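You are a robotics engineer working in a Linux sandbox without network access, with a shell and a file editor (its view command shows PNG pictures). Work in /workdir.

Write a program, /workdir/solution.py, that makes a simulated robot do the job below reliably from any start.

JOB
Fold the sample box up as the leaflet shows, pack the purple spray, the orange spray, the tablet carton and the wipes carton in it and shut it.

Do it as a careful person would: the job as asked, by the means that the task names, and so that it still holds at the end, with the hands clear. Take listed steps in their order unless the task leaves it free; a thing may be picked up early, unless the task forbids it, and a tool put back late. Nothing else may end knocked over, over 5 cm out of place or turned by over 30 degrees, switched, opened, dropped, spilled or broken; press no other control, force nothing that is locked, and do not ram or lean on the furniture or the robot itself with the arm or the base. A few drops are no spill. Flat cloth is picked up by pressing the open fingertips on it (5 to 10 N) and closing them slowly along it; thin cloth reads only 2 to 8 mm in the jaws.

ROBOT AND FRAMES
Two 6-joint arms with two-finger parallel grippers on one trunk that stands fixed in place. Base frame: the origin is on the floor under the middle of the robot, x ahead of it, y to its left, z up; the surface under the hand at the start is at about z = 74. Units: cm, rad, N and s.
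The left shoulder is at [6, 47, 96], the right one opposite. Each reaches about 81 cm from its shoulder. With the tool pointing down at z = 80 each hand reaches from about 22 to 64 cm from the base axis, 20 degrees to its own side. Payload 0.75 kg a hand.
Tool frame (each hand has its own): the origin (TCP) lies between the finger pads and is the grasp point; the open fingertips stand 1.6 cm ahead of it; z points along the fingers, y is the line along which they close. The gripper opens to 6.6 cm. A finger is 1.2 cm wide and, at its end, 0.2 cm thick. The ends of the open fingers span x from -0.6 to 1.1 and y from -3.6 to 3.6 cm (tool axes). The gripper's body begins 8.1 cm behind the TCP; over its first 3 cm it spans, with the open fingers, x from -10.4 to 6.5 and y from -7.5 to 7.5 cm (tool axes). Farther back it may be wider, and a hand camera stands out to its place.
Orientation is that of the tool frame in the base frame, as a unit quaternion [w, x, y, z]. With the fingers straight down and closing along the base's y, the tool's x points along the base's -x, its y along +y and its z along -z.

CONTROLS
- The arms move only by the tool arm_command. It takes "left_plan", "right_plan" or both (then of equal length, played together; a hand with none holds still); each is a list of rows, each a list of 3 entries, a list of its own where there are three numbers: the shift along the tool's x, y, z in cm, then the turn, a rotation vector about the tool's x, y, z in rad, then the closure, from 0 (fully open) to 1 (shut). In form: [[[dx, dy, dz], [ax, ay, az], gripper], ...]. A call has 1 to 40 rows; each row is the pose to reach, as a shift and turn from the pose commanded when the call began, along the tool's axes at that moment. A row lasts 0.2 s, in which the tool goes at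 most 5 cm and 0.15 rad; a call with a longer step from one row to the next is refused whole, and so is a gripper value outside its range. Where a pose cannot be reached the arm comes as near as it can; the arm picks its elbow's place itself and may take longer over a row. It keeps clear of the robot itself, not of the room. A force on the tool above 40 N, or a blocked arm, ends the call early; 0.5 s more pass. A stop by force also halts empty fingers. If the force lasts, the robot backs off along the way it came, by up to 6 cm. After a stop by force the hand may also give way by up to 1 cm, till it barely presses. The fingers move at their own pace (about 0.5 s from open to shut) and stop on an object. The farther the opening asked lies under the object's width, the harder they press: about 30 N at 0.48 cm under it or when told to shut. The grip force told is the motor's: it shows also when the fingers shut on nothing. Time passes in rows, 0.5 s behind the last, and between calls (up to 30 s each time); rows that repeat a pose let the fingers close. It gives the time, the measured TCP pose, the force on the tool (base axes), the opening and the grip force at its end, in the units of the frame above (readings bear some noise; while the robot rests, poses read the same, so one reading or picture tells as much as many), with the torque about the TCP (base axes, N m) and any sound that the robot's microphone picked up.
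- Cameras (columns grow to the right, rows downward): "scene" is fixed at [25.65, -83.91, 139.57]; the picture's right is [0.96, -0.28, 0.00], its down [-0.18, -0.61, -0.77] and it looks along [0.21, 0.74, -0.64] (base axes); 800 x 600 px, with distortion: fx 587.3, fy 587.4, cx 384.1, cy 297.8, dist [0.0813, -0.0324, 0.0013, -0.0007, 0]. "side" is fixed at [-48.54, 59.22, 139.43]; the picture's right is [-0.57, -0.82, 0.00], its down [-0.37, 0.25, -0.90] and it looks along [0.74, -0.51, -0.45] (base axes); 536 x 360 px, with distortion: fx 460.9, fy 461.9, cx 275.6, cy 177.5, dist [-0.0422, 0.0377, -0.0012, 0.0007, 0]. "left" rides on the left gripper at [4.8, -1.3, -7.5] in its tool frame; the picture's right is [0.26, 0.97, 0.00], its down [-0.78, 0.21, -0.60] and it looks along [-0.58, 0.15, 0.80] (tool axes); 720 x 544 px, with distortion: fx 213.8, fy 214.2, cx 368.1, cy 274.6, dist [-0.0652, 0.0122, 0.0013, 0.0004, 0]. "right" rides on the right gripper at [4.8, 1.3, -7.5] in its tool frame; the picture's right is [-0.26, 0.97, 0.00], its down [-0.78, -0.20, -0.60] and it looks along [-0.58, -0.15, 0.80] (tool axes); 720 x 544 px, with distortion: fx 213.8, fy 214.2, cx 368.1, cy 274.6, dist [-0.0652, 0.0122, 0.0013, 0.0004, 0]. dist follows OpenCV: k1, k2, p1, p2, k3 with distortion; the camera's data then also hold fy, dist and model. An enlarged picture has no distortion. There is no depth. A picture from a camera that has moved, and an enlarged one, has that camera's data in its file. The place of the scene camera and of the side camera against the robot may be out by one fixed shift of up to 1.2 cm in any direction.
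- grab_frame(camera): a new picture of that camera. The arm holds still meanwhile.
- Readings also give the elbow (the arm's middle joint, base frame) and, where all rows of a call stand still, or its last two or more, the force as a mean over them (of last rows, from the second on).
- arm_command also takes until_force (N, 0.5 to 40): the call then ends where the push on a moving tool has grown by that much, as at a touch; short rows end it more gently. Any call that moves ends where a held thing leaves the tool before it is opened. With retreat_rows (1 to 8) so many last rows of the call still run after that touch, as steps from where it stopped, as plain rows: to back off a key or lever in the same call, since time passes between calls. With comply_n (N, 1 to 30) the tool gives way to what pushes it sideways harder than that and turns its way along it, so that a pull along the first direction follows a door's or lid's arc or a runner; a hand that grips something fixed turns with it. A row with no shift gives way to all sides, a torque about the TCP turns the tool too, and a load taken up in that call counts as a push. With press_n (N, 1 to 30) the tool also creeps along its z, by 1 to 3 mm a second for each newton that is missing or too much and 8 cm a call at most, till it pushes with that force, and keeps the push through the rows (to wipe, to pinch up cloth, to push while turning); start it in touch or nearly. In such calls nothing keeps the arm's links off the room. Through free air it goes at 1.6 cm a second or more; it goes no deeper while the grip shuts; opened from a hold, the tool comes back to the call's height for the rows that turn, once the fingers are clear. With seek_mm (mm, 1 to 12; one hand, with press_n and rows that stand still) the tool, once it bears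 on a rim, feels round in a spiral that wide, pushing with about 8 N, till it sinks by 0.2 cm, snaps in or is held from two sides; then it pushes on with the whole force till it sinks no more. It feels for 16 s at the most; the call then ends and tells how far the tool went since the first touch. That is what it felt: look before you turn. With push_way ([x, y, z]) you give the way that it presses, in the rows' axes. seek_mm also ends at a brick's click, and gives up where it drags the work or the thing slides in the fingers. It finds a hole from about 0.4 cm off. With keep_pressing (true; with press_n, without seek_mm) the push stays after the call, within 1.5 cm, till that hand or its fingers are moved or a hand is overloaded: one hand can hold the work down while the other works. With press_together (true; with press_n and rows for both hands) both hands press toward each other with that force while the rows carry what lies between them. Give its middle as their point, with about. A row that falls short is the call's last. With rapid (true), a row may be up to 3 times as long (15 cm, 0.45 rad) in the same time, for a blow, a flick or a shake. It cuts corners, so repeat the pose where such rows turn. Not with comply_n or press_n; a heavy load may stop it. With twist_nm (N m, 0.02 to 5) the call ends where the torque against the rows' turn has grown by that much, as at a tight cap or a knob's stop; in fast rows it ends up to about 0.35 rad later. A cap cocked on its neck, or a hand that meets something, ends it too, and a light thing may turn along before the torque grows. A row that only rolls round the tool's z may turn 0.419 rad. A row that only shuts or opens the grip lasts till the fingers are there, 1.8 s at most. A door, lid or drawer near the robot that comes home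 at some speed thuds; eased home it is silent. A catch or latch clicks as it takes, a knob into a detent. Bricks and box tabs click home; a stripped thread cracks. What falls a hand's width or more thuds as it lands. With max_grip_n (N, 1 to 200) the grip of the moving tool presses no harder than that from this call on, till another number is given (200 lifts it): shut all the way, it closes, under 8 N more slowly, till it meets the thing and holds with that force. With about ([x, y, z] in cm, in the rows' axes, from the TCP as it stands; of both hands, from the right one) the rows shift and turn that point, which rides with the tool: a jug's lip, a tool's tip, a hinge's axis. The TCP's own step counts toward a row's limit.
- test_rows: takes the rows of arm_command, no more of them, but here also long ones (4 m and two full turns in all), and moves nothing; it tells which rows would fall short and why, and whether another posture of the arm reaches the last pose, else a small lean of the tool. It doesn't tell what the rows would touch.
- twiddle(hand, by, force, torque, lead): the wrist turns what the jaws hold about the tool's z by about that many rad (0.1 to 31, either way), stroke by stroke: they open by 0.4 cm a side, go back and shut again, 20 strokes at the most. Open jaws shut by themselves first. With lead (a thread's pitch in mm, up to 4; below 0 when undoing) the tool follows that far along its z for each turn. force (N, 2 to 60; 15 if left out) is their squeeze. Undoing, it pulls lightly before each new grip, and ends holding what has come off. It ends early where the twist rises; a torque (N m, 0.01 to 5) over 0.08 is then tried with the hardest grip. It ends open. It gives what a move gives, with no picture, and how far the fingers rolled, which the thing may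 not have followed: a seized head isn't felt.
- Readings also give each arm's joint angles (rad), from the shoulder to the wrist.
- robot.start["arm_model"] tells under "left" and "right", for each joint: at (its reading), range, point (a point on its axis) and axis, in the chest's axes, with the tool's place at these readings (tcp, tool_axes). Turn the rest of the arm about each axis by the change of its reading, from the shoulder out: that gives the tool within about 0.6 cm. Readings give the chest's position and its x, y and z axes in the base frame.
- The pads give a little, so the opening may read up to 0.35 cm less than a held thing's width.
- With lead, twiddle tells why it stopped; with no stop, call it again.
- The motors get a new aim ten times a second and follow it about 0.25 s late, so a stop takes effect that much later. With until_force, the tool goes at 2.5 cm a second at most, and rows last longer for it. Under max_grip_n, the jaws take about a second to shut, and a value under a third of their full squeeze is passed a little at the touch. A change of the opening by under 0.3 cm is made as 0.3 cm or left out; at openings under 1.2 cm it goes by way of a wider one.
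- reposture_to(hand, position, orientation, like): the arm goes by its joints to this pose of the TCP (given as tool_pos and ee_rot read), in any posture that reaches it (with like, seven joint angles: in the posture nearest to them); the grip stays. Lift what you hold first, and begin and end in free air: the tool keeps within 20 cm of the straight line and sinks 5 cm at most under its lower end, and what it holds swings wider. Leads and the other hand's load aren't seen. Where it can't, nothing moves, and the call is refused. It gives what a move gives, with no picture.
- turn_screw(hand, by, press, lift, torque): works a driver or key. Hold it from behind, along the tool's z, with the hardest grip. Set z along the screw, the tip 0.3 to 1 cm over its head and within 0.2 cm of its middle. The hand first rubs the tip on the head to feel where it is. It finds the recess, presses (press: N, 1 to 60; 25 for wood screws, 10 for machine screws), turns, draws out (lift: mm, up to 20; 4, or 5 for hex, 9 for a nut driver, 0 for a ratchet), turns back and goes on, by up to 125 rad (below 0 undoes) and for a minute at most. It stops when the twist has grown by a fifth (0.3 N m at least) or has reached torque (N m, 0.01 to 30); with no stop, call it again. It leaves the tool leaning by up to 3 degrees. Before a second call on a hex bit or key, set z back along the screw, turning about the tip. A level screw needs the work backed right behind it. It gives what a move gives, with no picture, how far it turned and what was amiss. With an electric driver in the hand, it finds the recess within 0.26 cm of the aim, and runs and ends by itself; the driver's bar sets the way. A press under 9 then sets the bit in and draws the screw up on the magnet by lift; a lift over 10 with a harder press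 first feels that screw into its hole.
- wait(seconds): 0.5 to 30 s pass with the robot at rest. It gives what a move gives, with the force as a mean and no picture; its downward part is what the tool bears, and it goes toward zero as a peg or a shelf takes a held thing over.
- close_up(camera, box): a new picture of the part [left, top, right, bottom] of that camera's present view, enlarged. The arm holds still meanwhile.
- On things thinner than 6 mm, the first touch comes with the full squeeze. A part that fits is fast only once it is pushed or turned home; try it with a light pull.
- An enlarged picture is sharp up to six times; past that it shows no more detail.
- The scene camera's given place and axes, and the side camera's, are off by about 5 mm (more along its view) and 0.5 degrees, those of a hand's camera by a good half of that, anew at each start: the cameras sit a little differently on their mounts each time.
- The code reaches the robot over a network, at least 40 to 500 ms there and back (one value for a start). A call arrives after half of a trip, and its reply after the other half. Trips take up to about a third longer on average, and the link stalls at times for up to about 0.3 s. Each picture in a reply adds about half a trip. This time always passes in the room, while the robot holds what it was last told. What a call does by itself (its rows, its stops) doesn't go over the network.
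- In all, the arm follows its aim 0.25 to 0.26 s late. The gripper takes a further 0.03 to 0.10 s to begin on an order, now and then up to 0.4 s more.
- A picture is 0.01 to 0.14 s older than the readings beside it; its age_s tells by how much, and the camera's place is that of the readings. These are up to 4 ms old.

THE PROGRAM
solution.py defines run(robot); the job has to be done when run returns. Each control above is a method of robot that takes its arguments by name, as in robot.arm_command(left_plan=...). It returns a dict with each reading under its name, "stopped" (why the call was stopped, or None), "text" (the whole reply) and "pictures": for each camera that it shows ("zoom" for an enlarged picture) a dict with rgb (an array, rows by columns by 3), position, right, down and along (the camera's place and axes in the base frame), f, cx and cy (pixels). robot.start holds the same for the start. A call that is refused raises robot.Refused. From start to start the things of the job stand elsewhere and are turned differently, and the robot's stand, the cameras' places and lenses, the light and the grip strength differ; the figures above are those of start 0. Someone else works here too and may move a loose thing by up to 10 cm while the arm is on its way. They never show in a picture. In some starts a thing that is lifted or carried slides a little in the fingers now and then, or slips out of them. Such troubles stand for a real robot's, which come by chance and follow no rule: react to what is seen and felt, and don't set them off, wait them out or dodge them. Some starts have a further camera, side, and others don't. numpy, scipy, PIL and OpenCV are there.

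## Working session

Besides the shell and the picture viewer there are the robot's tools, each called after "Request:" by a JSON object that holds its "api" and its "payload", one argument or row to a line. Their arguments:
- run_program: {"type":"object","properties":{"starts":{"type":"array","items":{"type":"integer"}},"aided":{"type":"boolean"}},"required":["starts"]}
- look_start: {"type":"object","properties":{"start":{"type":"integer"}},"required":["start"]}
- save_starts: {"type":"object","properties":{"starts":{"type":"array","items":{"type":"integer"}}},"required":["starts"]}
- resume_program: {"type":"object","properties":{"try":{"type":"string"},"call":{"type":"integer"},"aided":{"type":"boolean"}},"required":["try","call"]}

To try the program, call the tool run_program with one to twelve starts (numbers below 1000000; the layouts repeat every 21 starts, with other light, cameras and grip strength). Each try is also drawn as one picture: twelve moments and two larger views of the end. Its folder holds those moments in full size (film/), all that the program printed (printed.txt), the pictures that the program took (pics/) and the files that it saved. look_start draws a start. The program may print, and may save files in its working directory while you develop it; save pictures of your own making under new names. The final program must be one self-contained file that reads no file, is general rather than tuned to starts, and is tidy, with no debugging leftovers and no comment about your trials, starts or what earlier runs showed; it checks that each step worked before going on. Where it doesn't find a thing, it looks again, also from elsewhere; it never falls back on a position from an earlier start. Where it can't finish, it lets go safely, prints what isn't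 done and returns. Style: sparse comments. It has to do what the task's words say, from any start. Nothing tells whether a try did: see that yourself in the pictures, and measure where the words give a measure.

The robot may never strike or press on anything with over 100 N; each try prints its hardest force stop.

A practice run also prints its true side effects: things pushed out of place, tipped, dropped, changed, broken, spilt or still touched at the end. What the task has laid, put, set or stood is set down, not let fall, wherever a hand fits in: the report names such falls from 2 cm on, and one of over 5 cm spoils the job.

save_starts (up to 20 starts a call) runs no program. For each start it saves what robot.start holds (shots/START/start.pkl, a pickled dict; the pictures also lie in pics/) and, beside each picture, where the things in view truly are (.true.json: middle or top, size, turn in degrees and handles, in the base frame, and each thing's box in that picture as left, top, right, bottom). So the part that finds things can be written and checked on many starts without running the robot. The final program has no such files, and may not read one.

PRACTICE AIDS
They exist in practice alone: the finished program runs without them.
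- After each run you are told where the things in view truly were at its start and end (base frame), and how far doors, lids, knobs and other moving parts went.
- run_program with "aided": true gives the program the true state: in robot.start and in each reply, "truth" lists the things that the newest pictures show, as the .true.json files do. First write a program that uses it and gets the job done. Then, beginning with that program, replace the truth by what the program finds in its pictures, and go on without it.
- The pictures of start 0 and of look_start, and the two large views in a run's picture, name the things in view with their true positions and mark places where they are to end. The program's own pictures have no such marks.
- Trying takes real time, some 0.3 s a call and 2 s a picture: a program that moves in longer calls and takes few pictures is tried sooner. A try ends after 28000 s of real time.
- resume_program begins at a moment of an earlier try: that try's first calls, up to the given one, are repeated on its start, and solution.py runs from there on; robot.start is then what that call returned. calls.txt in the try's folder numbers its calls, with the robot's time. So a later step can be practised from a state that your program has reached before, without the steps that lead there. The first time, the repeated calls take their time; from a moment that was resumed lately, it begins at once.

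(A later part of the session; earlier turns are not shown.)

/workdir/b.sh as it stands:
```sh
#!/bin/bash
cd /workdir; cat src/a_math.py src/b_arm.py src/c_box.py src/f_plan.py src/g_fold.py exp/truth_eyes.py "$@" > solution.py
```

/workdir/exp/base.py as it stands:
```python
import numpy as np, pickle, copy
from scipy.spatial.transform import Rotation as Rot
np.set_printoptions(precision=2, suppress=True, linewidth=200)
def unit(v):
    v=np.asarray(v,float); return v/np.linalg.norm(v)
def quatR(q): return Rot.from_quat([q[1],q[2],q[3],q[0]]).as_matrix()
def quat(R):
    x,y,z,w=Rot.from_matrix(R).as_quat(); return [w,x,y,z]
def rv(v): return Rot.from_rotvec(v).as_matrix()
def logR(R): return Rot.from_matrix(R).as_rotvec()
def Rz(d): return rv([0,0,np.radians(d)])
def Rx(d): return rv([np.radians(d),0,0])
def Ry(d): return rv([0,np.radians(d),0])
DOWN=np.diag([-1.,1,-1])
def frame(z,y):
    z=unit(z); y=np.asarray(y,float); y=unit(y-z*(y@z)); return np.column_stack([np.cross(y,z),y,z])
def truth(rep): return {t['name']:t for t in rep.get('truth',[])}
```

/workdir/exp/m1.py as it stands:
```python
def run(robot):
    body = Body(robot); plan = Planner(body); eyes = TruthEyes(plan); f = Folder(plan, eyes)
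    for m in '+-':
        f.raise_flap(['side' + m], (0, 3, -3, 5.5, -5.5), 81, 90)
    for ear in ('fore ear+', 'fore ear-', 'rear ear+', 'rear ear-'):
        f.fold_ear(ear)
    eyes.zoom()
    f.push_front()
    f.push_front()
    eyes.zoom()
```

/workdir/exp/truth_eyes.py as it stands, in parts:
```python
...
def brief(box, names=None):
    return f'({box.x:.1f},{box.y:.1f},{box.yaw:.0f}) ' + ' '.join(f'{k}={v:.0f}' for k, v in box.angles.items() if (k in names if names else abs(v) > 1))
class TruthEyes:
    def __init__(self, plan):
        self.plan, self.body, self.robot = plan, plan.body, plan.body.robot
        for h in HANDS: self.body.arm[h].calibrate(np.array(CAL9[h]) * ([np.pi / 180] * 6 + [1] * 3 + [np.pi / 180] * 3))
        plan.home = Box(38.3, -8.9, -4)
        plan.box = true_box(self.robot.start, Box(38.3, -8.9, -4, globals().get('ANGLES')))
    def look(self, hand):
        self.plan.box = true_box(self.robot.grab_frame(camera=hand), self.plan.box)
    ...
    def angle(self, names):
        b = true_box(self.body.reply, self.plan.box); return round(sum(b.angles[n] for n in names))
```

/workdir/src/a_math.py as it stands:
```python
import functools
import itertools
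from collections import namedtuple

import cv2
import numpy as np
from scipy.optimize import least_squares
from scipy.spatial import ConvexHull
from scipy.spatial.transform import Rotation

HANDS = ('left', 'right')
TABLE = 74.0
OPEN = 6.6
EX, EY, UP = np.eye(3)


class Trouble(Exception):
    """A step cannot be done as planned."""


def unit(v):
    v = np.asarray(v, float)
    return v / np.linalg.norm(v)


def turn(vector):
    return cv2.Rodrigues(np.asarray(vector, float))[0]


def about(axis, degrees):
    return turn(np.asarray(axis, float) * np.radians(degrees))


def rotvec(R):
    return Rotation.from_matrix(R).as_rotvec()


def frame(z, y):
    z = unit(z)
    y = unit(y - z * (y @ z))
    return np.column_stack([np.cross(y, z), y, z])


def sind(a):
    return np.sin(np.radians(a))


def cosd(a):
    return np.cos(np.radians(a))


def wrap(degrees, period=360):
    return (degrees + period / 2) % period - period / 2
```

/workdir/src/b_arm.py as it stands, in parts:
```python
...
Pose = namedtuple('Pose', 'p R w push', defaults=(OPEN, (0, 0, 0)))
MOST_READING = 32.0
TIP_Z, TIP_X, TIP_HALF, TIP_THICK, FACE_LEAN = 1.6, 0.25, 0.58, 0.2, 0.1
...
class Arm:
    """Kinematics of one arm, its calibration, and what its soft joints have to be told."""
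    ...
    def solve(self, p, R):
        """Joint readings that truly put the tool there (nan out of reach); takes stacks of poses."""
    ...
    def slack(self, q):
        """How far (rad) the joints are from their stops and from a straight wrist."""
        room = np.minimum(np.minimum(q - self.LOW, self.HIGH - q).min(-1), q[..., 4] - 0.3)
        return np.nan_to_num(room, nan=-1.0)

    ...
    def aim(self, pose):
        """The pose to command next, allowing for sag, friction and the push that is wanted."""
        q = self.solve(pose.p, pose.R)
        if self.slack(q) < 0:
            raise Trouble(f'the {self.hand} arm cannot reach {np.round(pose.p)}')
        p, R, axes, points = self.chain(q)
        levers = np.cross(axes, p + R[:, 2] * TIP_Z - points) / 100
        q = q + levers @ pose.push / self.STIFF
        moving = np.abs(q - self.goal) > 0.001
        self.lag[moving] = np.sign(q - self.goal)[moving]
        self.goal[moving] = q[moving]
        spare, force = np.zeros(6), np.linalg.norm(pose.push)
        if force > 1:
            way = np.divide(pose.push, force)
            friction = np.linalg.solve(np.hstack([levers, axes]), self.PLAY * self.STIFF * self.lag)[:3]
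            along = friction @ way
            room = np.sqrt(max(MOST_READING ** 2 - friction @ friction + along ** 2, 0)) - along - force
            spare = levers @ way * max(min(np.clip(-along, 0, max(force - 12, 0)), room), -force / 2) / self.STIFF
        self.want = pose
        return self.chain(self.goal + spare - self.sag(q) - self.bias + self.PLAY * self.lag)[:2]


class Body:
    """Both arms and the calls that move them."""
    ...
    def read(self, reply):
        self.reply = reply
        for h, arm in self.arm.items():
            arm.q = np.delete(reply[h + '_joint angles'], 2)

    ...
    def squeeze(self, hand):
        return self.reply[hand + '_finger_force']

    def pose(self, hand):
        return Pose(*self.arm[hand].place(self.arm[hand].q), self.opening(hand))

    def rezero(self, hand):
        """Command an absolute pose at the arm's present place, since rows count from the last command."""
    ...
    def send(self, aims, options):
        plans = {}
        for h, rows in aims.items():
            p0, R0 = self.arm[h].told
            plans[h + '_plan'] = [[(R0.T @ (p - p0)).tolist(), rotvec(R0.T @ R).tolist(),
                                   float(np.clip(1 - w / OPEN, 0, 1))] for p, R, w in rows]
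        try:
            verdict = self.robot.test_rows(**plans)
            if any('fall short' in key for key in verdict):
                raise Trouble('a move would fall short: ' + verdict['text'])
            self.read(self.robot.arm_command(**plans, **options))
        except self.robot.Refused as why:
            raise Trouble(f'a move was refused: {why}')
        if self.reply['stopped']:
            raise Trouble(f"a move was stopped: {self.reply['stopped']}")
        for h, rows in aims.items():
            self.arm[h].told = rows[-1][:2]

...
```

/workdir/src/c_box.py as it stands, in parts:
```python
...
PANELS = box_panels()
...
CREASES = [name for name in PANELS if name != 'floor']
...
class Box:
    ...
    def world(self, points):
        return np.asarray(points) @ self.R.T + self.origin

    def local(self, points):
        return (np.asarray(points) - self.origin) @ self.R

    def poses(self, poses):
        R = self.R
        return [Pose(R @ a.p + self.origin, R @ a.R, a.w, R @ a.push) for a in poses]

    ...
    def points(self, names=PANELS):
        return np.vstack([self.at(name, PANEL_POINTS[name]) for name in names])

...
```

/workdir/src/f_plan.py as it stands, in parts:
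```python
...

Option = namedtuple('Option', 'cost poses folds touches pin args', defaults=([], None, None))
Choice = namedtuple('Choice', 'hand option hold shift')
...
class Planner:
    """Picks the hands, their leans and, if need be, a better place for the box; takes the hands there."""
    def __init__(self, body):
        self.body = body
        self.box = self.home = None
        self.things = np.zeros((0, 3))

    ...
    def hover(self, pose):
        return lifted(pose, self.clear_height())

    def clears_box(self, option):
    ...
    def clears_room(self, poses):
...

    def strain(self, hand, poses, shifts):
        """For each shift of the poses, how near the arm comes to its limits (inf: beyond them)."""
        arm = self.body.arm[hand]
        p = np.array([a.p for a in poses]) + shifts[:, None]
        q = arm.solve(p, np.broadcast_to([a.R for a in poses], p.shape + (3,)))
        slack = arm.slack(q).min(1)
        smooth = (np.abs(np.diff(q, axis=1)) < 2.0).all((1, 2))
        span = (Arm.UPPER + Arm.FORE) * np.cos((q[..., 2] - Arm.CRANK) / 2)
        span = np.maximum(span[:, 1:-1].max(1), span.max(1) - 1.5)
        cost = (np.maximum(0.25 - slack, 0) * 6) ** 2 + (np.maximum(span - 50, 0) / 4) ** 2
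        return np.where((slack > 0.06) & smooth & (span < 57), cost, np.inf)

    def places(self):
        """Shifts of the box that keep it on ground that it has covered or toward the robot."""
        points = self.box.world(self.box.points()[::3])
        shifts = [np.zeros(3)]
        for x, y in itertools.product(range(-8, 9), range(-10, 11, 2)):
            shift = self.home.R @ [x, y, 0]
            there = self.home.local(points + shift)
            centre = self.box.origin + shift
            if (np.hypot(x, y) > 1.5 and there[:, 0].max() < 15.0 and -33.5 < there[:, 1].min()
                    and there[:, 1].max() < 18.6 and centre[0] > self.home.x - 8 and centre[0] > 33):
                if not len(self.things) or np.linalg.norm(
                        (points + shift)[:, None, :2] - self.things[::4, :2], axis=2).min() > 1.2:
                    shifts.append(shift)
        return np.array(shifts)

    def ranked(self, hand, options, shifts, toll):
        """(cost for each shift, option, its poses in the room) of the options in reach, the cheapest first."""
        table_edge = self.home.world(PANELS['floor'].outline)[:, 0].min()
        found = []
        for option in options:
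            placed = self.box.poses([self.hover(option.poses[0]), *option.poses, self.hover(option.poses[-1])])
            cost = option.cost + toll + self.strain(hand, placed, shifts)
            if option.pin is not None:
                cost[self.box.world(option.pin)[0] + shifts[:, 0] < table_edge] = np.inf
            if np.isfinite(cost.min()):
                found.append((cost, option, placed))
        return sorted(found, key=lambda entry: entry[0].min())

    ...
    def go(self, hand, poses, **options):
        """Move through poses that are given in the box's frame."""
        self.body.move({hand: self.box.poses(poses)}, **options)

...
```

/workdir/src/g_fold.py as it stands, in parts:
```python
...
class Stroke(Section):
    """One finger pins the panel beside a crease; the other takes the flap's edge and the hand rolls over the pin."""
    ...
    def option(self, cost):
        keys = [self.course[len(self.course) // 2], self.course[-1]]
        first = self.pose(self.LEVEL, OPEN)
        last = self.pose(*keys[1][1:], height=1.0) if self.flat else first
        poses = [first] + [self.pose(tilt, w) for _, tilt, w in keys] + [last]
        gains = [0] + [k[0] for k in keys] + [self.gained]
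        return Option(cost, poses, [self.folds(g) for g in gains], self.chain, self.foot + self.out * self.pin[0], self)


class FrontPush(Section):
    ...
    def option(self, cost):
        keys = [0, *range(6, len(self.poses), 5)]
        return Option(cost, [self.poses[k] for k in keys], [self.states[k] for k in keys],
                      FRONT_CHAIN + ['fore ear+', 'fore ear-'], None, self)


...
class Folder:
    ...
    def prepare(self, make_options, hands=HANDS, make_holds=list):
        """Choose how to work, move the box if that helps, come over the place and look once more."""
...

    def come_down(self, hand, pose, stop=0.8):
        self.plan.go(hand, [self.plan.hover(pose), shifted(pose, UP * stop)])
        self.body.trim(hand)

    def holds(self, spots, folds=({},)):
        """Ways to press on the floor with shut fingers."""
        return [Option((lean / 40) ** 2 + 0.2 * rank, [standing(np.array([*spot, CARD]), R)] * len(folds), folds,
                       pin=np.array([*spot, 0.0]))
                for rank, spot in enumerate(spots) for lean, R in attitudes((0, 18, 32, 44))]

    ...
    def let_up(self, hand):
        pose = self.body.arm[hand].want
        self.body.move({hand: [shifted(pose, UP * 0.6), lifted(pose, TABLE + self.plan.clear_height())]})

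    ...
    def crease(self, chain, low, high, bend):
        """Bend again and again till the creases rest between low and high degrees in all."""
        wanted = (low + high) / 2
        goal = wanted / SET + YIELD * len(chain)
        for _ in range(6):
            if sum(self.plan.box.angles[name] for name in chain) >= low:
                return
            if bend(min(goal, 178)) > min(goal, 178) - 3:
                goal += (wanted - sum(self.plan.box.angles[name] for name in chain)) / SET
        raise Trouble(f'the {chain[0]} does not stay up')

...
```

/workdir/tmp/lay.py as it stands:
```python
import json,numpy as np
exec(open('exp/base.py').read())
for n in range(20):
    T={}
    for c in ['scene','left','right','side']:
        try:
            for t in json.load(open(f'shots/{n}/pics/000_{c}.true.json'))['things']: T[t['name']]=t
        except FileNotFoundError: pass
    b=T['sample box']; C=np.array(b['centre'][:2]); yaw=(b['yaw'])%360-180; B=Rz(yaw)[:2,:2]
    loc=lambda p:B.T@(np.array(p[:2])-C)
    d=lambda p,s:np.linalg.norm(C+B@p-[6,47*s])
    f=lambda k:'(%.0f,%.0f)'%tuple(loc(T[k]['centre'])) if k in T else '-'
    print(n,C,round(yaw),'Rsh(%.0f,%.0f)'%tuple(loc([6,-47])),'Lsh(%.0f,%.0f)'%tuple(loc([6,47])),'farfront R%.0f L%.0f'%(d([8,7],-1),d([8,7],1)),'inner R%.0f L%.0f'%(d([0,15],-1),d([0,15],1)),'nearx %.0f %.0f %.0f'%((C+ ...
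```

```bash
cd /workdir && cat > exp/d1.py <<'EOF'
def run(robot):
    body = Body(robot); plan = Planner(body); eyes = TruthEyes(plan); f = Folder(plan, eyes)
    arm = body.arm['right']
    for along in (5.5,):
      for lean in (0, 12, -12, 24, -24, 34, -34):
        for side in (1, -1):
            s = Stroke(plan.box, ['side+'], along, lean, side, 150); o = s.option(0)
            placed = plan.box.poses([plan.hover(o.poses[0]), *o.poses, plan.hover(o.poses[-1])])
            q = np.array([arm.solve(a.p, a.R) for a in placed])
            span = (Arm.UPPER + Arm.FORE) * np.cos((q[..., 2] - Arm.CRANK) / 2)
            print(along, lean, side, 'span', span[1].round(), 'slack', arm.slack(q).round(2), 'roll', q[1:4,5].round(1), plan.clears_box(o), plan.clears_room(placed))
EOF
./b.sh exp/d1.py && python3 mock.py 9 2>&1 | cut -c1-170
```

```text
5.5 0 1 span 55.0 slack [0.39 0.28 0.34 0.34 0.35 0.23] roll [ 2.3  2.7 -2.6] True True
5.5 0 -1 span 55.0 slack [0.38 0.27 0.4  0.35 0.36 0.39] roll [-0.9 -0.4  0.5] True True
5.5 12 1 span 52.0 slack [0.47 0.36 0.12 0.15 0.14 0.13] roll [ 2.1  2.5 -2.2] True False
5.5 12 -1 span 53.0 slack [0.47 0.35 0.14 0.15 0.15 0.14] roll [-1.  -0.6  0.9] True False
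5.5 -12 1 span 57.0 slack [0.27 0.17 0.26 0.26 0.23 0.11] roll [ 2.4  2.8 -2.8] True False
5.5 -12 -1 span 58.0 slack [0.25 0.15 0.39 0.44 0.46 0.57] roll [-0.8 -0.4  0.3] True False
5.5 24 1 span 50.0 slack [ 0.53  0.4  -0.07  0.11  0.08 -0.02] roll [ 1.8  1.7 -1.5] True False
5.5 24 -1 span 50.0 slack [ 0.53  0.4  -0.06  0.1   0.08 -0.03] roll [-1.3 -1.4  1.7] True False
5.5 -24 1 span 60.0 slack [ 0.01 -0.07  0.25  0.13  0.11  0.02] roll [ 2.4  2.8 -2.9] True False
5.5 -24 -1 span 61.0 slack [-1.   -0.14  0.25  0.31  0.33  0.44] roll [-0.8 -0.3  0.2] True False
5.5 34 1 span 48.0 slack [ 0.55  0.41  0.02 -0.03 -0.02  0.02] roll [ 1.5  0.7 -1. ] True False
5.5 34 -1 span 48.0 slack [ 0.55  0.41  0.01 -0.05 -0.04 -0.01] roll [-1.6 -2.4  2.1] True False
5.5 -34 1 span nan slack [-1.   -1.    0.1   0.04  0.02 -0.04] roll [ nan  2.8 -3. ] True False
5.5 -34 -1 span nan slack [-1.   -1.    0.08  0.17  0.2   0.3 ] roll [ nan -0.4  0.1] True False
mock ok 0 0
```

View /workdir/start0/pics/000_scene.png

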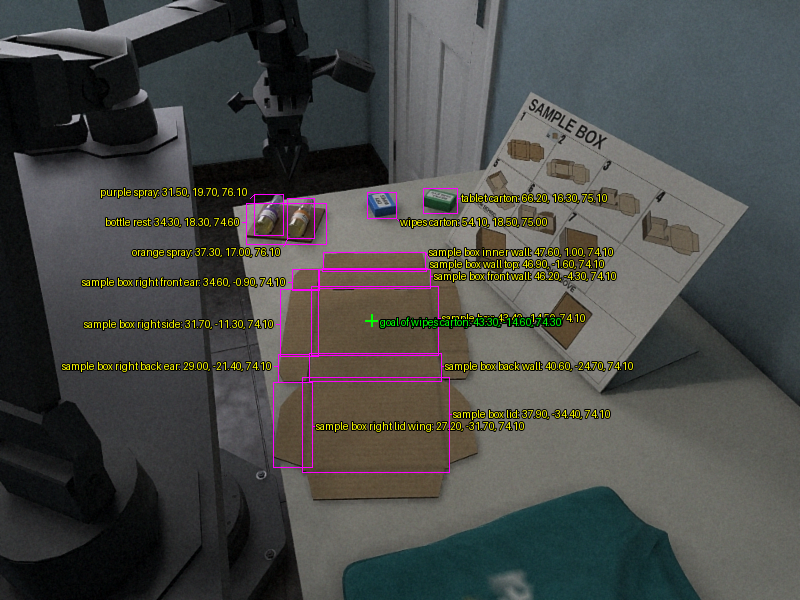

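```bash
cd /workdir && PYTHONPATH=$PYTHONPATH:. python3 tmp/lay.py 2>&1 | head -24 | cut -c1-200
```

```text
0 [ 43.4 -14.5] -15 Rsh(-28,-41) Lsh(-52,50) farfront R60 L74 inner R63 L63 nearx 31 28 25 rest (-17,29) tab (14,36) wip (2,35) [] -
1 [42.3 -7.9] -5 Rsh(-33,-42) Lsh(-41,52) farfront R64 L66 inner R66 L55 nearx 29 27 27 rest (-8,31) tab (5,26) wip (14,37) [] -
2 [44.7 -5.1] 2 Rsh(-40,-41) Lsh(-37,53) farfront R68 L65 inner R69 L53 nearx 30 31 32 rest - tab (19,17) wip (19,26) [] -
3 [ 44.8 -18.3] 2 Rsh(-40,-27) Lsh(-36,67) farfront R59 L74 inner R58 L63 nearx 30 31 32 rest (-3,32) tab (13,21) wip (18,32) [] -
4 [45.1 -3.2] -9 Rsh(-32,-49) Lsh(-46,43) farfront R69 L66 inner R72 L54 nearx 32 30 29 rest (-9,25) tab (4,29) wip (17,28) [] -
5 [46.2 -2.8] 22 Rsh(-54,-26) Lsh(-19,61) farfront R70 L60 inner R68 L50 nearx 30 35 42 rest (8,27) tab (33,17) wip (21,13) [] -
6 [47.9 -7.4] 15 Rsh(-51,-27) Lsh(-26,63) farfront R68 L66 inner R66 L55 nearx 32 36 41 rest (-1,30) tab (31,24) wip (19,28) [] -
7 [42.3 -9.8] 7 Rsh(-41,-32) Lsh(-29,61) farfront R63 L65 inner R62 L54 nearx 27 29 32 rest (-3,33) tab (11,36) wip (15,26) [] -
8 [44.4 -7.2] -19 Rsh(-23,-50) Lsh(-54,39) farfront R65 L70 inner R69 L59 nearx 33 29 25 rest (-14,27) tab (3,28) wip (10,39) [] -
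9 [38.3 -8.9] -4 Rsh(-30,-40) Lsh(-36,54) farfront R60 L64 inner R63 L53 nearx 24 23 24 rest (-13,31) tab (10,24) wip (11,35) [] -
10 [43.9 -9.6] 25 Rsh(-50,-18) Lsh(-10,67) farfront R63 L63 inner R60 L53 nearx 28 34 41 rest (4,29) tab (17,25) wip (29,17) [] -
11 [ 46.  -11.4] 26 Rsh(-52,-14) Lsh(-10,70) farfront R63 L66 inner R59 L56 nearx 30 36 44 rest (3,30) tab (17,28) wip (24,23) [] -
12 [ 43.3 -13. ] 14 Rsh(-44,-24) Lsh(-22,67) farfront R61 L67 inner R59 L57 nearx 28 31 36 rest (0,31) tab (17,19) wip (23,27) [] -
13 [43.4 -9.1] -27 Rsh(-16,-51) Lsh(-59,33) farfront R63 L72 inner R68 L61 nearx 34 27 22 rest (-20,20) tab (-8,24) wip (2,35) [] -
14 [ 41.8 -18.6] -11 Rsh(-30,-35) Lsh(-48,58) farfront R56 L75 inner R58 L64 nearx 29 26 25 rest (-13,34) tab (3,32) wip (14,42) [] -
15 [35.9 -3.9] -28 Rsh(-6,-52) Lsh(-50,31) farfront R61 L63 inner R67 L53 nearx 26 20 14 rest (-18,20) tab (-7,31) wip (7,29) [] -
16 [41.3 -4.1] -4 Rsh(-32,-45) Lsh(-39,49) farfront R66 L63 inner R68 L51 nearx 27 26 27 rest (-2,26) tab (12,28) wip (19,31) [] -
17 [39.9 -8.4] -26 Rsh(-14,-50) Lsh(-55,35) farfront R61 L69 inner R66 L58 nearx 30 24 18 rest (-13,24) tab (1,26) wip (13,28) [] -
18 [45.5 -5.3] 11 Rsh(-47,-33) Lsh(-29,59) farfront R68 L64 inner R67 L52 nearx 30 33 37 rest (-10,31) tab (3,33) wip (10,30) [] -
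19 [35.3 -6.8] 31 Rsh(-46,-19) Lsh(3,61) farfront R60 L54 inner R57 L46 nearx 19 27 35 rest - tab (33,9) wip (23,17) [] -
```

```bash
cd /workdir && python3 - <<'EOF'
p='/workdir/src/f_plan.py'; s=open(p).read()
s=s.replace("Option = namedtuple('Option', 'cost poses folds touches pin args', defaults=([], None, None))",
 "Option = namedtuple('Option', 'cost poses folds touches pin args reach', defaults=([], None, None, 57.0))")
s=s.replace("def strain(self, hand, poses, shifts):","def strain(self, hand, poses, shifts, reach):")
s=s.replace('''        span = np.maximum(span[:, 1:-1].max(1), span.max(1) - 1.5)
        cost = (np.maximum(0.25 - slack, 0) * 6) ** 2 + (np.maximum(span - 50, 0) / 4) ** 2
        return np.where((slack > 0.06) & smooth & (span < 57), cost, np.inf)''','''        beyond = np.maximum(span[:, 1:-1].max(1) - reach, span.max(1) - 58.5)
        cost = (np.maximum(0.25 - slack, 0) * 6) ** 2 + (np.maximum(beyond + 6, 0) / 4) ** 2
        return np.where((slack > 0.06) & smooth & (beyond < 0), cost, np.inf)''')
s=s.replace("self.strain(hand, placed, shifts)","self.strain(hand, placed, shifts, option.reach)")
s=s.replace("        table_edge = self.home.world(PANELS['floor'].outline)[:, 0].min()\n","").replace("shifts[:, 0] < table_edge]","shifts[:, 0] < self.table_edge + 1]")
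s=s.replace("self.box = self.home = None","self.box = self.home = self.table_edge = None")
s=s.replace("itertools.product(range(-8, 9), range(-10, 11, 2))","itertools.product(np.arange(-15, 13, 1.5), range(-10, 11, 2))")
s=s.replace("np.hypot(x, y) > 1.5 and","np.hypot(x, y) > 1 and")
s=s.replace("centre[0] > self.home.x - 8 and centre[0] > 33):","centre[0] > self.table_edge + 5 and points[:, 0].min() + shift[0] > 12):")
open(p,'w').write(s)
p='/workdir/src/g_fold.py'; s=open(p).read()
s=s.replace("self.foot + self.out * self.pin[0], self)","self.foot + self.out * self.pin[0], self,\n                      52.5 if self.flat else 54.5)")
s=s.replace("pin=np.array([*spot, 0.0]))","pin=np.array([*spot, 0.0]), reach=55.0)")
s=s.replace('''            if bend(min(goal, 178)) > min(goal, 178) - 3:
''','''            if (self.attempt(bend, min(goal, 178)) or 0) > min(goal, 178) - 3:
''').replace("for _ in range(6):\n            if sum","for _ in range(8):\n            if sum")
s=s.replace('''    def come_down(self''','''    def attempt(self, action, *args):
        """Do a step; if a move in it is stopped, get both hands clear and look again."""
        try:
            return action(*args)
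        except Stopped as why:
            print(why)
            for hand in HANDS:
                self.body.rezero(hand)
                self.let_up(hand)
            self.eyes.look(HANDS[1])

    def come_down(self''')
open(p,'w').write(s)
p='/workdir/src/b_arm.py'; s=open(p).read()
s=s.replace("raise Trouble('a move would","raise Stopped('a move would").replace("raise Trouble(f'a move was refused","raise Stopped(f'a move was refused").replace('raise Trouble(f"a move was stopped','raise Stopped(f"a move was stopped')
s=s.replace("-force / 2)","-force / 4)").replace("MOST_READING = 32.0","MOST_READING = 33.0")
open(p,'w').write(s)
p='/workdir/src/a_math.py'; s=open(p).read()
s=s.replace('''def unit(v):''','''class Stopped(Trouble):
    """A move did not run to its end."""


def unit(v):''')
open(p,'w').write(s)
EOF
sed -i 's/plan.home = Box(38.3, -8.9, -4)/plan.home = Box(38.3, -8.9, -4); plan.table_edge = 22.0/' exp/truth_eyes.py
./b.sh exp/m1.py && time python3 mock.py 9 2>&1 | grep -v '^  [0-9]'| sed 's/plan.*|/|/' | cut -c1-150
```

```text
right lean 0 | (29.3,-8.3,-4) side+=29
right lean 0 | (29.3,-8.3,-4) side+=70
right lean 0 | (29.3,-8.3,-4) side+=86
right lean 0 | (36.8,-8.8,-4) side-=29
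right lean 0 | (36.8,-8.8,-4) side-=70
right lean -12 | (36.8,-8.8,-4) side-=86
left ear | (36.8,-8.8,-4) side+=86 fore ear+=89
left ear | (36.8,-8.8,-4) side-=86 fore ear-=89
right ear | (36.8,-8.8,-4) side+=86 rear ear+=89
right ear | (36.8,-8.8,-4) side-=86 rear ear-=89
left front | (36.8,-8.8,-4) front=8 rim=12 inner=12
  pinch op 0.2999999999999997 N 0 ['right_force', 'right_ft_torque', 'right_opening', 'right_finger_force'] | (36.8,-8.8,-4) front=8 rim=12 inner=12
left front | (36.8,-8.8,-4) front=90 rim=90 inner=90
mock ok 434.7999999999999 156
real	0m9.840s
user	0m9.957s
sys	0m0.056s
```

Request:
{"api": "run_program", "payload": {
  "starts": [9],
  "aided": true
}}

```text
start 9: the program crashed; ended at 84 s after 70 calls; force stops 1, the hardest at 40 N; side effects: none; picture: runs/029_start9/film.png
truly, at the start (base frame, cm): sample box middle [38.3, -8.9, 74.1], turned 176.0 degrees; purple spray middle [27.6, 26.2, 76.1], turned -92.0 degrees; sample box inside top [38.3, -9.1, 74.3], turned 176.0 degrees; orange spray middle [27.4, 19.8, 76.1], turned -92.0 degrees; tablet carton middle [50.3, 14.1, 75.1], turned 4.0 degrees; wipes carton middle [51.7, 25.2, 75.0], turned 37.0 degrees; bottle rest middle [27.4, 23.0, 74.6], turned -92.0 degrees; sample box right side middle [26.3, -8.1, 74.1], turned to 0.0 degrees (shut 90.0, open 0.0); sample box right front ear middle [27.0, 2.6, 74.1], turned to -0.0 degrees (shut 90.0, open 0.0); sample box inner wall middle [39.4, 7.0, 74.1], turned to 0.0 degrees (shut 90.0, open 0.0); sample box right back ear middle [25.6, -18.6, 74.1], turned to 0.0 degrees (shut 90.0, open 0.0); sample box front wall middle [39.0, 1.6, 74.1], turned to -0.0 degrees (shut 90.0, open 0.0); sample box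 wall top middle [39.2, 4.4, 74.1], turned to -0.0 degrees (shut 90.0, open 0.0); sample box back wall middle [37.6, -19.5, 74.1], turned to -0.0 degrees (shut 90.0, open 0.0); sample box left side middle [50.3, -9.7, 74.1], turned to 0.0 degrees (shut 90.0, open 0.0); sample box right lid wing middle [25.9, -29.1, 74.1], turned to 0.0 degrees (shut 90.0, open 0.0)
truly, at the end (base frame, cm): sample box middle [29.5, -8.8, 74.2], turned -178.0 degrees; purple spray middle [27.6, 26.2, 76.1], turned -92.0 degrees; sample box inside top [29.5, -9.0, 74.3], turned -178.0 degrees; orange spray middle [27.4, 19.8, 76.1], turned -92.0 degrees; tablet carton middle [50.3, 14.1, 75.1], turned 4.0 degrees; wipes carton middle [51.7, 25.2, 75.0], turned 37.0 degrees; sample box left side middle [39.3, -8.6, 76.6], turned to 88.0 degrees (shut 90.0, open 0.0); sample box left back ear middle [40.6, -18.8, 76.5], turned to -22.5 degrees (shut 90.0, open 0.0); sample box back wall middle [29.8, -19.4, 74.2], turned to -0.2 degrees (shut 90.0, open 0.0); sample box left front ear middle [40.1, 2.0, 76.5], turned to -22.5 degrees (shut 90.0, open 0.0); sample box front wall middle [29.2, 1.7, 74.2], turned to 0.2 degrees (shut 90.0, open 0.0); sample box wall top middle [29.1, 4.5, 74.2], turned to -0.0 degrees (shut 90.0, open 0.0); sample box right side middle [17.5, -9.2, 74.1], turned to -1.3 degrees (shut 90.0, open 0.0); sample box lid middle [30.1, -29.5, 74.2], turned to 0.2 degrees (shut 90.0, open 0.0); sample box left lid wing middle [41.2, -29.4, 74.2], turned to 0.1 degrees (shut 90.0, open 0.0); sample box right back ear middle [17.8, -19.7, 74.2], turned to 1.1 degrees (shut 90.0, open 0.0)
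truly, parts that move: sample box right side turns from 90 (shut) to 0 (open) degrees: 0 at the start, -1.3 to 0 on the way, -1.3 at the end; sample box right front ear turns from 90 (shut) to 0 (open) degrees: -0 at the start, -0 to -0 on the way, 0 at the end; sample box inner wall turns from 90 (shut) to 0 (open) degrees: 0 at the start, 0 to 0 on the way, -0 at the end; sample box right back ear turns from 90 (shut) to 0 (open) degrees: 0 at the start, 0 to 1.1 on the way, 1.1 at the end; sample box front wall turns from 90 (shut) to 0 (open) degrees: -0 at the start, -0 to 0.2 on the way, 0.2 at the end; sample box wall top turns from 90 (shut) to 0 (open) degrees: -0 at the start, -0 to -0 on the way, -0 at the end; sample box back wall turns from 90 (shut) to 0 (open) degrees: -0 at the start, -0.2 to 0.1 on the way, -0.2 at the end; sample box left side turns from 90 (shut) to 0 (open) degrees: 0 at the start, 0 to 151.9 on the way, 88 at the end
pots, goal))
                                               ~~~~~~~~~~~^^^^^^^^^^^^^^^^^^^^
  File "solution.py", line 835, in stroke
    go(hand, [a._replace(w=a.w - 0.2) for a in pressed], max_grip_n=25)
    ~~^^^^^^^^^^^^^^^^^^^^^^^^^^^^^^^^^^^^^^^^^^^^^^^^^^^^^^^^^^^^^^^^^
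  File "solution.py", line 552, in go
    self.body.move({hand: self.box.poses(poses)}, **options)
    ~~~~~~~~~~~~~~^^^^^^^^^^^^^^^^^^^^^^^^^^^^^^^^^^^^^^^^^^
  File "solution.py", line 222, in move
    self.send({h: aims[h][i:i + 40] for h in ways}, options)
    ~~~~~~~~~^^^^^^^^^^^^^^^^^^^^^^^^^^^^^^^^^^^^^^^^^^^^^^^
  File "solution.py", line 242, in send
    raise Stopped(f"a move was stopped: {self.reply['stopped']}")
<run_path>.Stopped: a move was stopped: stopped in row 34 (right hand): the force on the tool passed its limit at 40 N (the readings are from after the stop); the commanded pose is now the measured one

During handling of the above exception, another exception occurred:

Traceback (most recent call last):
  File "solution.py", line 957, in run
    f.raise_flap(['side' + m], (0, 3, -3, 5.5, -5.5), 81, 90)
    ~~~~~~~~~~~~^^^^^^^^^^^^^^^^^^^^^^^^^^^^^^^^^^^^^^^^^^^^^
  File "solution.py", line 858, in raise_flap
    self.crease(chain, low, high, lambda goal: self.stroke(chain, spots, goal))
    ~~~~~~~~~~~^^^^^^^^^^^^^^^^^^^^^^^^^^^^^^^^^^^^^^^^^^^^^^^^^^^^^^^^^^^^^^^^
  File "solution.py", line 853, in crease
    if (self.attempt(bend, min(goal, 178)) or 0) > min(goal, 178) - 3:
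        ~~~~~~~~~~~~^^^^^^^^^^^^^^^^^^^^^^
  File "solution.py", line 767, in attempt
    self.let_up(hand)
    ~~~~~~~~~~~^^^^^^
  File "solution.py", line 787, in let_up
    self.body.move({hand: [shifted(pose, UP * 0.6), lifted(pose, TABLE + self.plan.clear_height())]})
    ~~~~~~~~~~~~~~^^^^^^^^^^^^^^^^^^^^^^^^^^^^^^^^^^^^^^^^^^^^^^^^^^^^^^^^^^^^^^^^^^^^^^^^^^^^^^^^^^^
  File "solution.py", line 222, in move
    self.send({h: aims[h][i:i + 40] for h in ways}, options)
    ~~~~~~~~~^^^^^^^^^^^^^^^^^^^^^^^^^^^^^^^^^^^^^^^^^^^^^^^
  File "solution.py", line 242, in send
    raise Stopped(f"a move was stopped: {self.reply['stopped']}")
<run_path>.Stopped: a move was stopped: stopped in row 5 (right hand): the held thing left the tool; the commanded pose is now the measured one
```

```bash
cd /workdir && head -5 runs/029_start9/printed.txt | cut -c1-250; tail -12 runs/029_start9/calls.txt; ls runs/029_start9/pics | tail -3
```

```text
right lean 0 plan 62 4/6.14/6N 24/5.99/11N 38/5.81/8N 59/5.33/5N | (30.4,-8.5,1) side+=26
right lean 0 plan 128 133/1.41(1.81)/0N | (30.2,-8.6,1) side+=71
a move was stopped: stopped in row 34 (right hand): the force on the tool passed its limit at 40 N (the readings are from after the stop); the commanded pose is now the measured one
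Traceback (most recent call last):
  File "solution.py", line 762, in attempt
59 68.1 s test_rows
60 69.7 s arm_command
61 69.8 s test_rows
62 71.5 s arm_command
63 71.6 s test_rows
64 79.2 s arm_command
65 80.0 s reposture_to
66 80.1 s test_rows
67 81.1 s arm_command
68 81.9 s reposture_to
69 82.0 s test_rows
70 84.2 s arm_command
063_right.png
067_right.json
067_right.png
```

View /workdir/runs/029_start9/film.png

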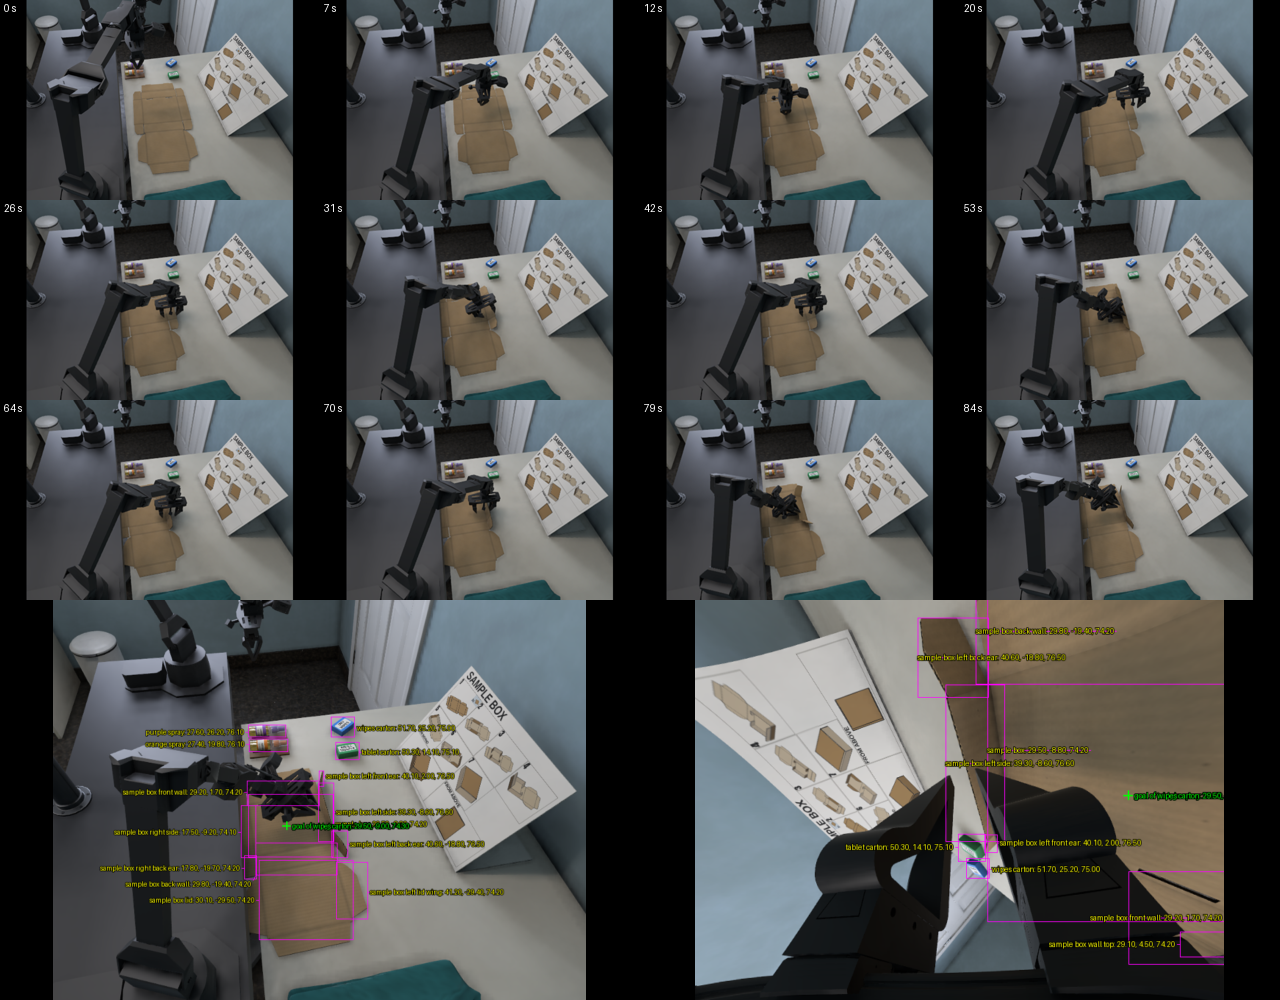

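```bash
cd /workdir && python3 - <<'EOF'
p='/workdir/src/b_arm.py'; s=open(p).read()
s=s.replace("        self.want = pose\n","        self.want = pose\n        self.expect = np.linalg.solve(np.hstack([levers, axes]), (self.PLAY * self.lag + spare) * self.STIFF)[:3] + pose.push #DEBUG\n")
open(p,'w').write(s)
EOF
cat > exp/m5.py <<'EOF'
ANGLES = {**dict.fromkeys(CREASES, 0.), 'side+': 71}
def run(robot):
    body = Body(robot); plan = Planner(body); eyes = TruthEyes(plan); f = Folder(plan, eyes)
    chain = ['side+']; goal = 165
    def options():
        return [Stroke(plan.box, chain, along, 0, side, goal).option(0.1 * rank) for rank, along in enumerate((0, 3, -3, 5.5, -5.5)) for side in (1, -1)]
    hand, option, *_ = f.prepare(options); st = option.args
    st = Stroke(plan.box, chain, st.along, st.lean, st.side, goal); print(st.along, st.side, st.pin)
    f.come_down(hand, st.pose(st.LEVEL, OPEN))
    plan.go(hand, [st.pose(st.LEVEL, OPEN), st.pose(st.LEVEL, OPEN, 16)], step=0.5)
    pressed = [st.pose(t, w, 16)._replace(w=w - .2) for _, t, w in st.course]
    cuts = [0, 8, 16, 22, 26, 29, 31, 33, 35, 37, 40]
    for a, b in zip(cuts, cuts[1:]):
        if not pressed[a:b]: break
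        try: plan.go(hand, pressed[a:b], max_grip_n=25)
        except Trouble as e: print(e); break
        g, t, w = st.course[a:b][-1]; arm = body.arm[hand]; P = body.pose(hand)
        tip = plan.box.local(P.p + P.R @ [TIP_X, -st.side * (P.w / 2 + .2), TIP_Z]) - st.foot
        print(f'plan {71+g:.0f} true {eyes.angle(chain)} w {w:.2f} op {P.w} N {body.squeeze(hand)} pin ({tip@st.out:.2f},{tip[2]:.2f}) F', body.reply[hand + '_force'], 'exp', (-arm.expect).round(), 'q4', arm.q[4])
    plan.go(hand, [a._replace(push=-UP * 12) for a in pressed[::-1]]); f.let_up(hand); eyes.look(hand); print(brief(plan.box))
EOF
./b.sh exp/m5.py; sed -n 54,60p runs/029_start9/calls.txt
```

```text
54 65.5 s grab_frame
55 66.8 s reposture_to
56 66.9 s test_rows
57 67.9 s arm_command
58 68.0 s grab_frame
59 68.1 s test_rows
60 69.7 s arm_command
```

Request:
{"api": "resume_program", "payload": {
  "try": "029_start9",
  "call": 57,
  "aided": true
}}

```text
start 9: the program ran to its end; ended at 101 s after 33 calls; force stops 0; side effects: none; picture: runs/030_start9/film.png
truly, at the start (base frame, cm): sample box middle [38.3, -8.9, 74.1], turned 176.0 degrees; purple spray middle [27.6, 26.2, 76.1], turned -92.0 degrees; sample box inside top [38.3, -9.1, 74.3], turned 176.0 degrees; orange spray middle [27.4, 19.8, 76.1], turned -92.0 degrees; tablet carton middle [50.3, 14.1, 75.1], turned 4.0 degrees; wipes carton middle [51.7, 25.2, 75.0], turned 37.0 degrees; bottle rest middle [27.4, 23.0, 74.6], turned -92.0 degrees; sample box right side middle [26.3, -8.1, 74.1], turned to 0.0 degrees (shut 90.0, open 0.0); sample box right front ear middle [27.0, 2.6, 74.1], turned to -0.0 degrees (shut 90.0, open 0.0); sample box inner wall middle [39.4, 7.0, 74.1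], turned to 0.0 degrees (shut 90.0, open 0.0); sample box right back ear middle [25.6, -18.6, 74.1], turned to 0.0 degrees (shut 90.0, open 0.0); sample box front wall middle [39.0, 1.6, 74.1], turned to -0.0 degrees (shut 90.0, open 0.0); sample box wall top middle [39.2, 4.4, 74.1], turned to -0.0 degrees (shut 90.0, open 0.0); sample box back wall middle [37.6, -19.5, 74.1], turned to -0.0 degrees (shut 90.0, open 0.0); sample box left side middle [50.3, -9.7, 74.1], turned to 0.0 degrees (shut 90.0, open 0.0); sample box right lid wing middle [25.9, -29.1, 74.1], turned to 0.0 degrees (shut 90.0, open 0.0)
truly, at the end (base frame, cm): sample box middle [30.2, -8.4, 74.2], turned -179.0 degrees; purple spray middle [27.6, 26.2, 76.1], turned -92.0 degrees; sample box inside top [30.2, -8.6, 74.3], turned -179.0 degrees; orange spray middle [27.4, 19.8, 76.1], turned -92.0 degrees; tablet carton middle [50.3, 14.1, 75.1], turned 4.0 degrees; wipes carton middle [51.7, 25.2, 75.0], turned 37.0 degrees; sample box left side middle [39.7, -8.2, 76.6], turned to 93.4 degrees (shut 90.0, open 0.0); sample box left back ear middle [41.6, -18.1, 76.6], turned to -40.0 degrees (shut 90.0, open 0.0); sample box back wall middle [30.4, -19.0, 74.1], turned to -0.0 degrees (shut 90.0, open 0.0); sample box left front ear middle [41.4, 1.9, 76.7], turned to -40.0 degrees (shut 90.0, open 0.0); sample box front wall middle [30.0, 2.2, 74.2], turned to 0.1 degrees (shut 90.0, open 0.0); sample box left lid wing middle [41.6, -29.1, 74.2], turned to 0.0 degrees (shut 90.0, open 0.0); sample box wall top middle [30.0, 4.9, 74.2], turned to -0.0 degrees (shut 90.0, open 0.0); sample box lid middle [30.6, -29.0, 74.1], turned to -0.0 degrees (shut 90.0, open 0.0); sample box right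 side middle [18.1, -8.6, 74.2], turned to 0.0 degrees (shut 90.0, open 0.0); sample box inner wall middle [29.9, 7.6, 74.2], turned to -0.0 degrees (shut 90.0, open 0.0)
truly, parts that move: sample box right side turns from 90 (shut) to 0 (open) degrees: 0 at the start, 0 to 0 on the way, 0 at the end; sample box right front ear turns from 90 (shut) to 0 (open) degrees: -0 at the start, -0 to -0 on the way, 0 at the end; sample box inner wall turns from 90 (shut) to 0 (open) degrees: 0 at the start, 0 to 0 on the way, -0 at the end; sample box right back ear turns from 90 (shut) to 0 (open) degrees: 0 at the start, 0 to 0 on the way, 0 at the end; sample box front wall turns from 90 (shut) to 0 (open) degrees: -0 at the start, -0 to 0.1 on the way, 0.1 at the end; sample box wall top turns from 90 (shut) to 0 (open) degrees: -0 at the start, -0 to -0 on the way, -0 at the end; sample box back wall turns from 90 (shut) to 0 (open) degrees: -0 at the start, -0.1 to 0.1 on the way, -0 at the end; sample box left side turns from 90 (shut) to 0 (open) degrees: 0 at the start, 0 to 161.7 on the way, 93.4 at the end
3 -1 [-4.6  0.3]
plan 88 true 88 w 5.07 op 4.88 N 0.1 pin (-4.14,0.34) F [13.4, 9.4, 15.3] exp [19. 21. 14.] q4 0.764
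plan 108 true 109 w 4.62 op 4.44 N 0.0 pin (-4.16,0.28) F [7.7, 7.5, 15.8] exp [14. 21. 12.] q4 0.614
plan 123 true 126 w 3.96 op 3.59 N 0.3 pin (-4.06,0.38) F [4.4, 2.3, 21.3] exp [ 6.  7. 25.] q4 0.745
plan 133 true 135 w 3.22 op 2.92 N 0.0 pin (-4.11,0.29) F [3.0, -1.1, 23.3] exp [ 6.  8. 25.] q4 0.764
plan 140 true 140 w 2.79 op 2.59 N 4.0 pin (-4.12,0.34) F [4.8, 3.8, 21.7] exp [ 6.  8. 25.] q4 0.764
plan 145 true 144 w 2.47 op 2.41 N 7.4 pin (-4.04,0.35) F [5.0, 3.1, 21.7] exp [ 6.  8. 25.] q4 0.766
plan 150 true 148 w 2.18 op 2.15 N 11.0 pin (-4.13,0.25) F [7.6, 3.6, 21.3] exp [ 6.  8. 25.] q4 0.766
plan 155 true 156 w 1.86 op 1.7 N 2.9 pin (-4.11,0.34) F [5.2, 3.3, 22.5] exp [ 6.  8. 25.] q4 0.77
plan 160 true 160 w 1.53 op 1.44 N 8.4 pin (-4.12,0.33) F [5.3, 1.9, 22.0] exp [ 6.  8. 25.] q4 0.77
plan 165 true 162 w 1.19 op 1.33 N 16.8 pin (-4.12,0.33) F [5.2, 1.7, 20.7] exp [ 6.  8. 25.] q4 0.775
(30.2,-8.4,1) side+=93 fore ear+=-40 rear ear+=-40
```

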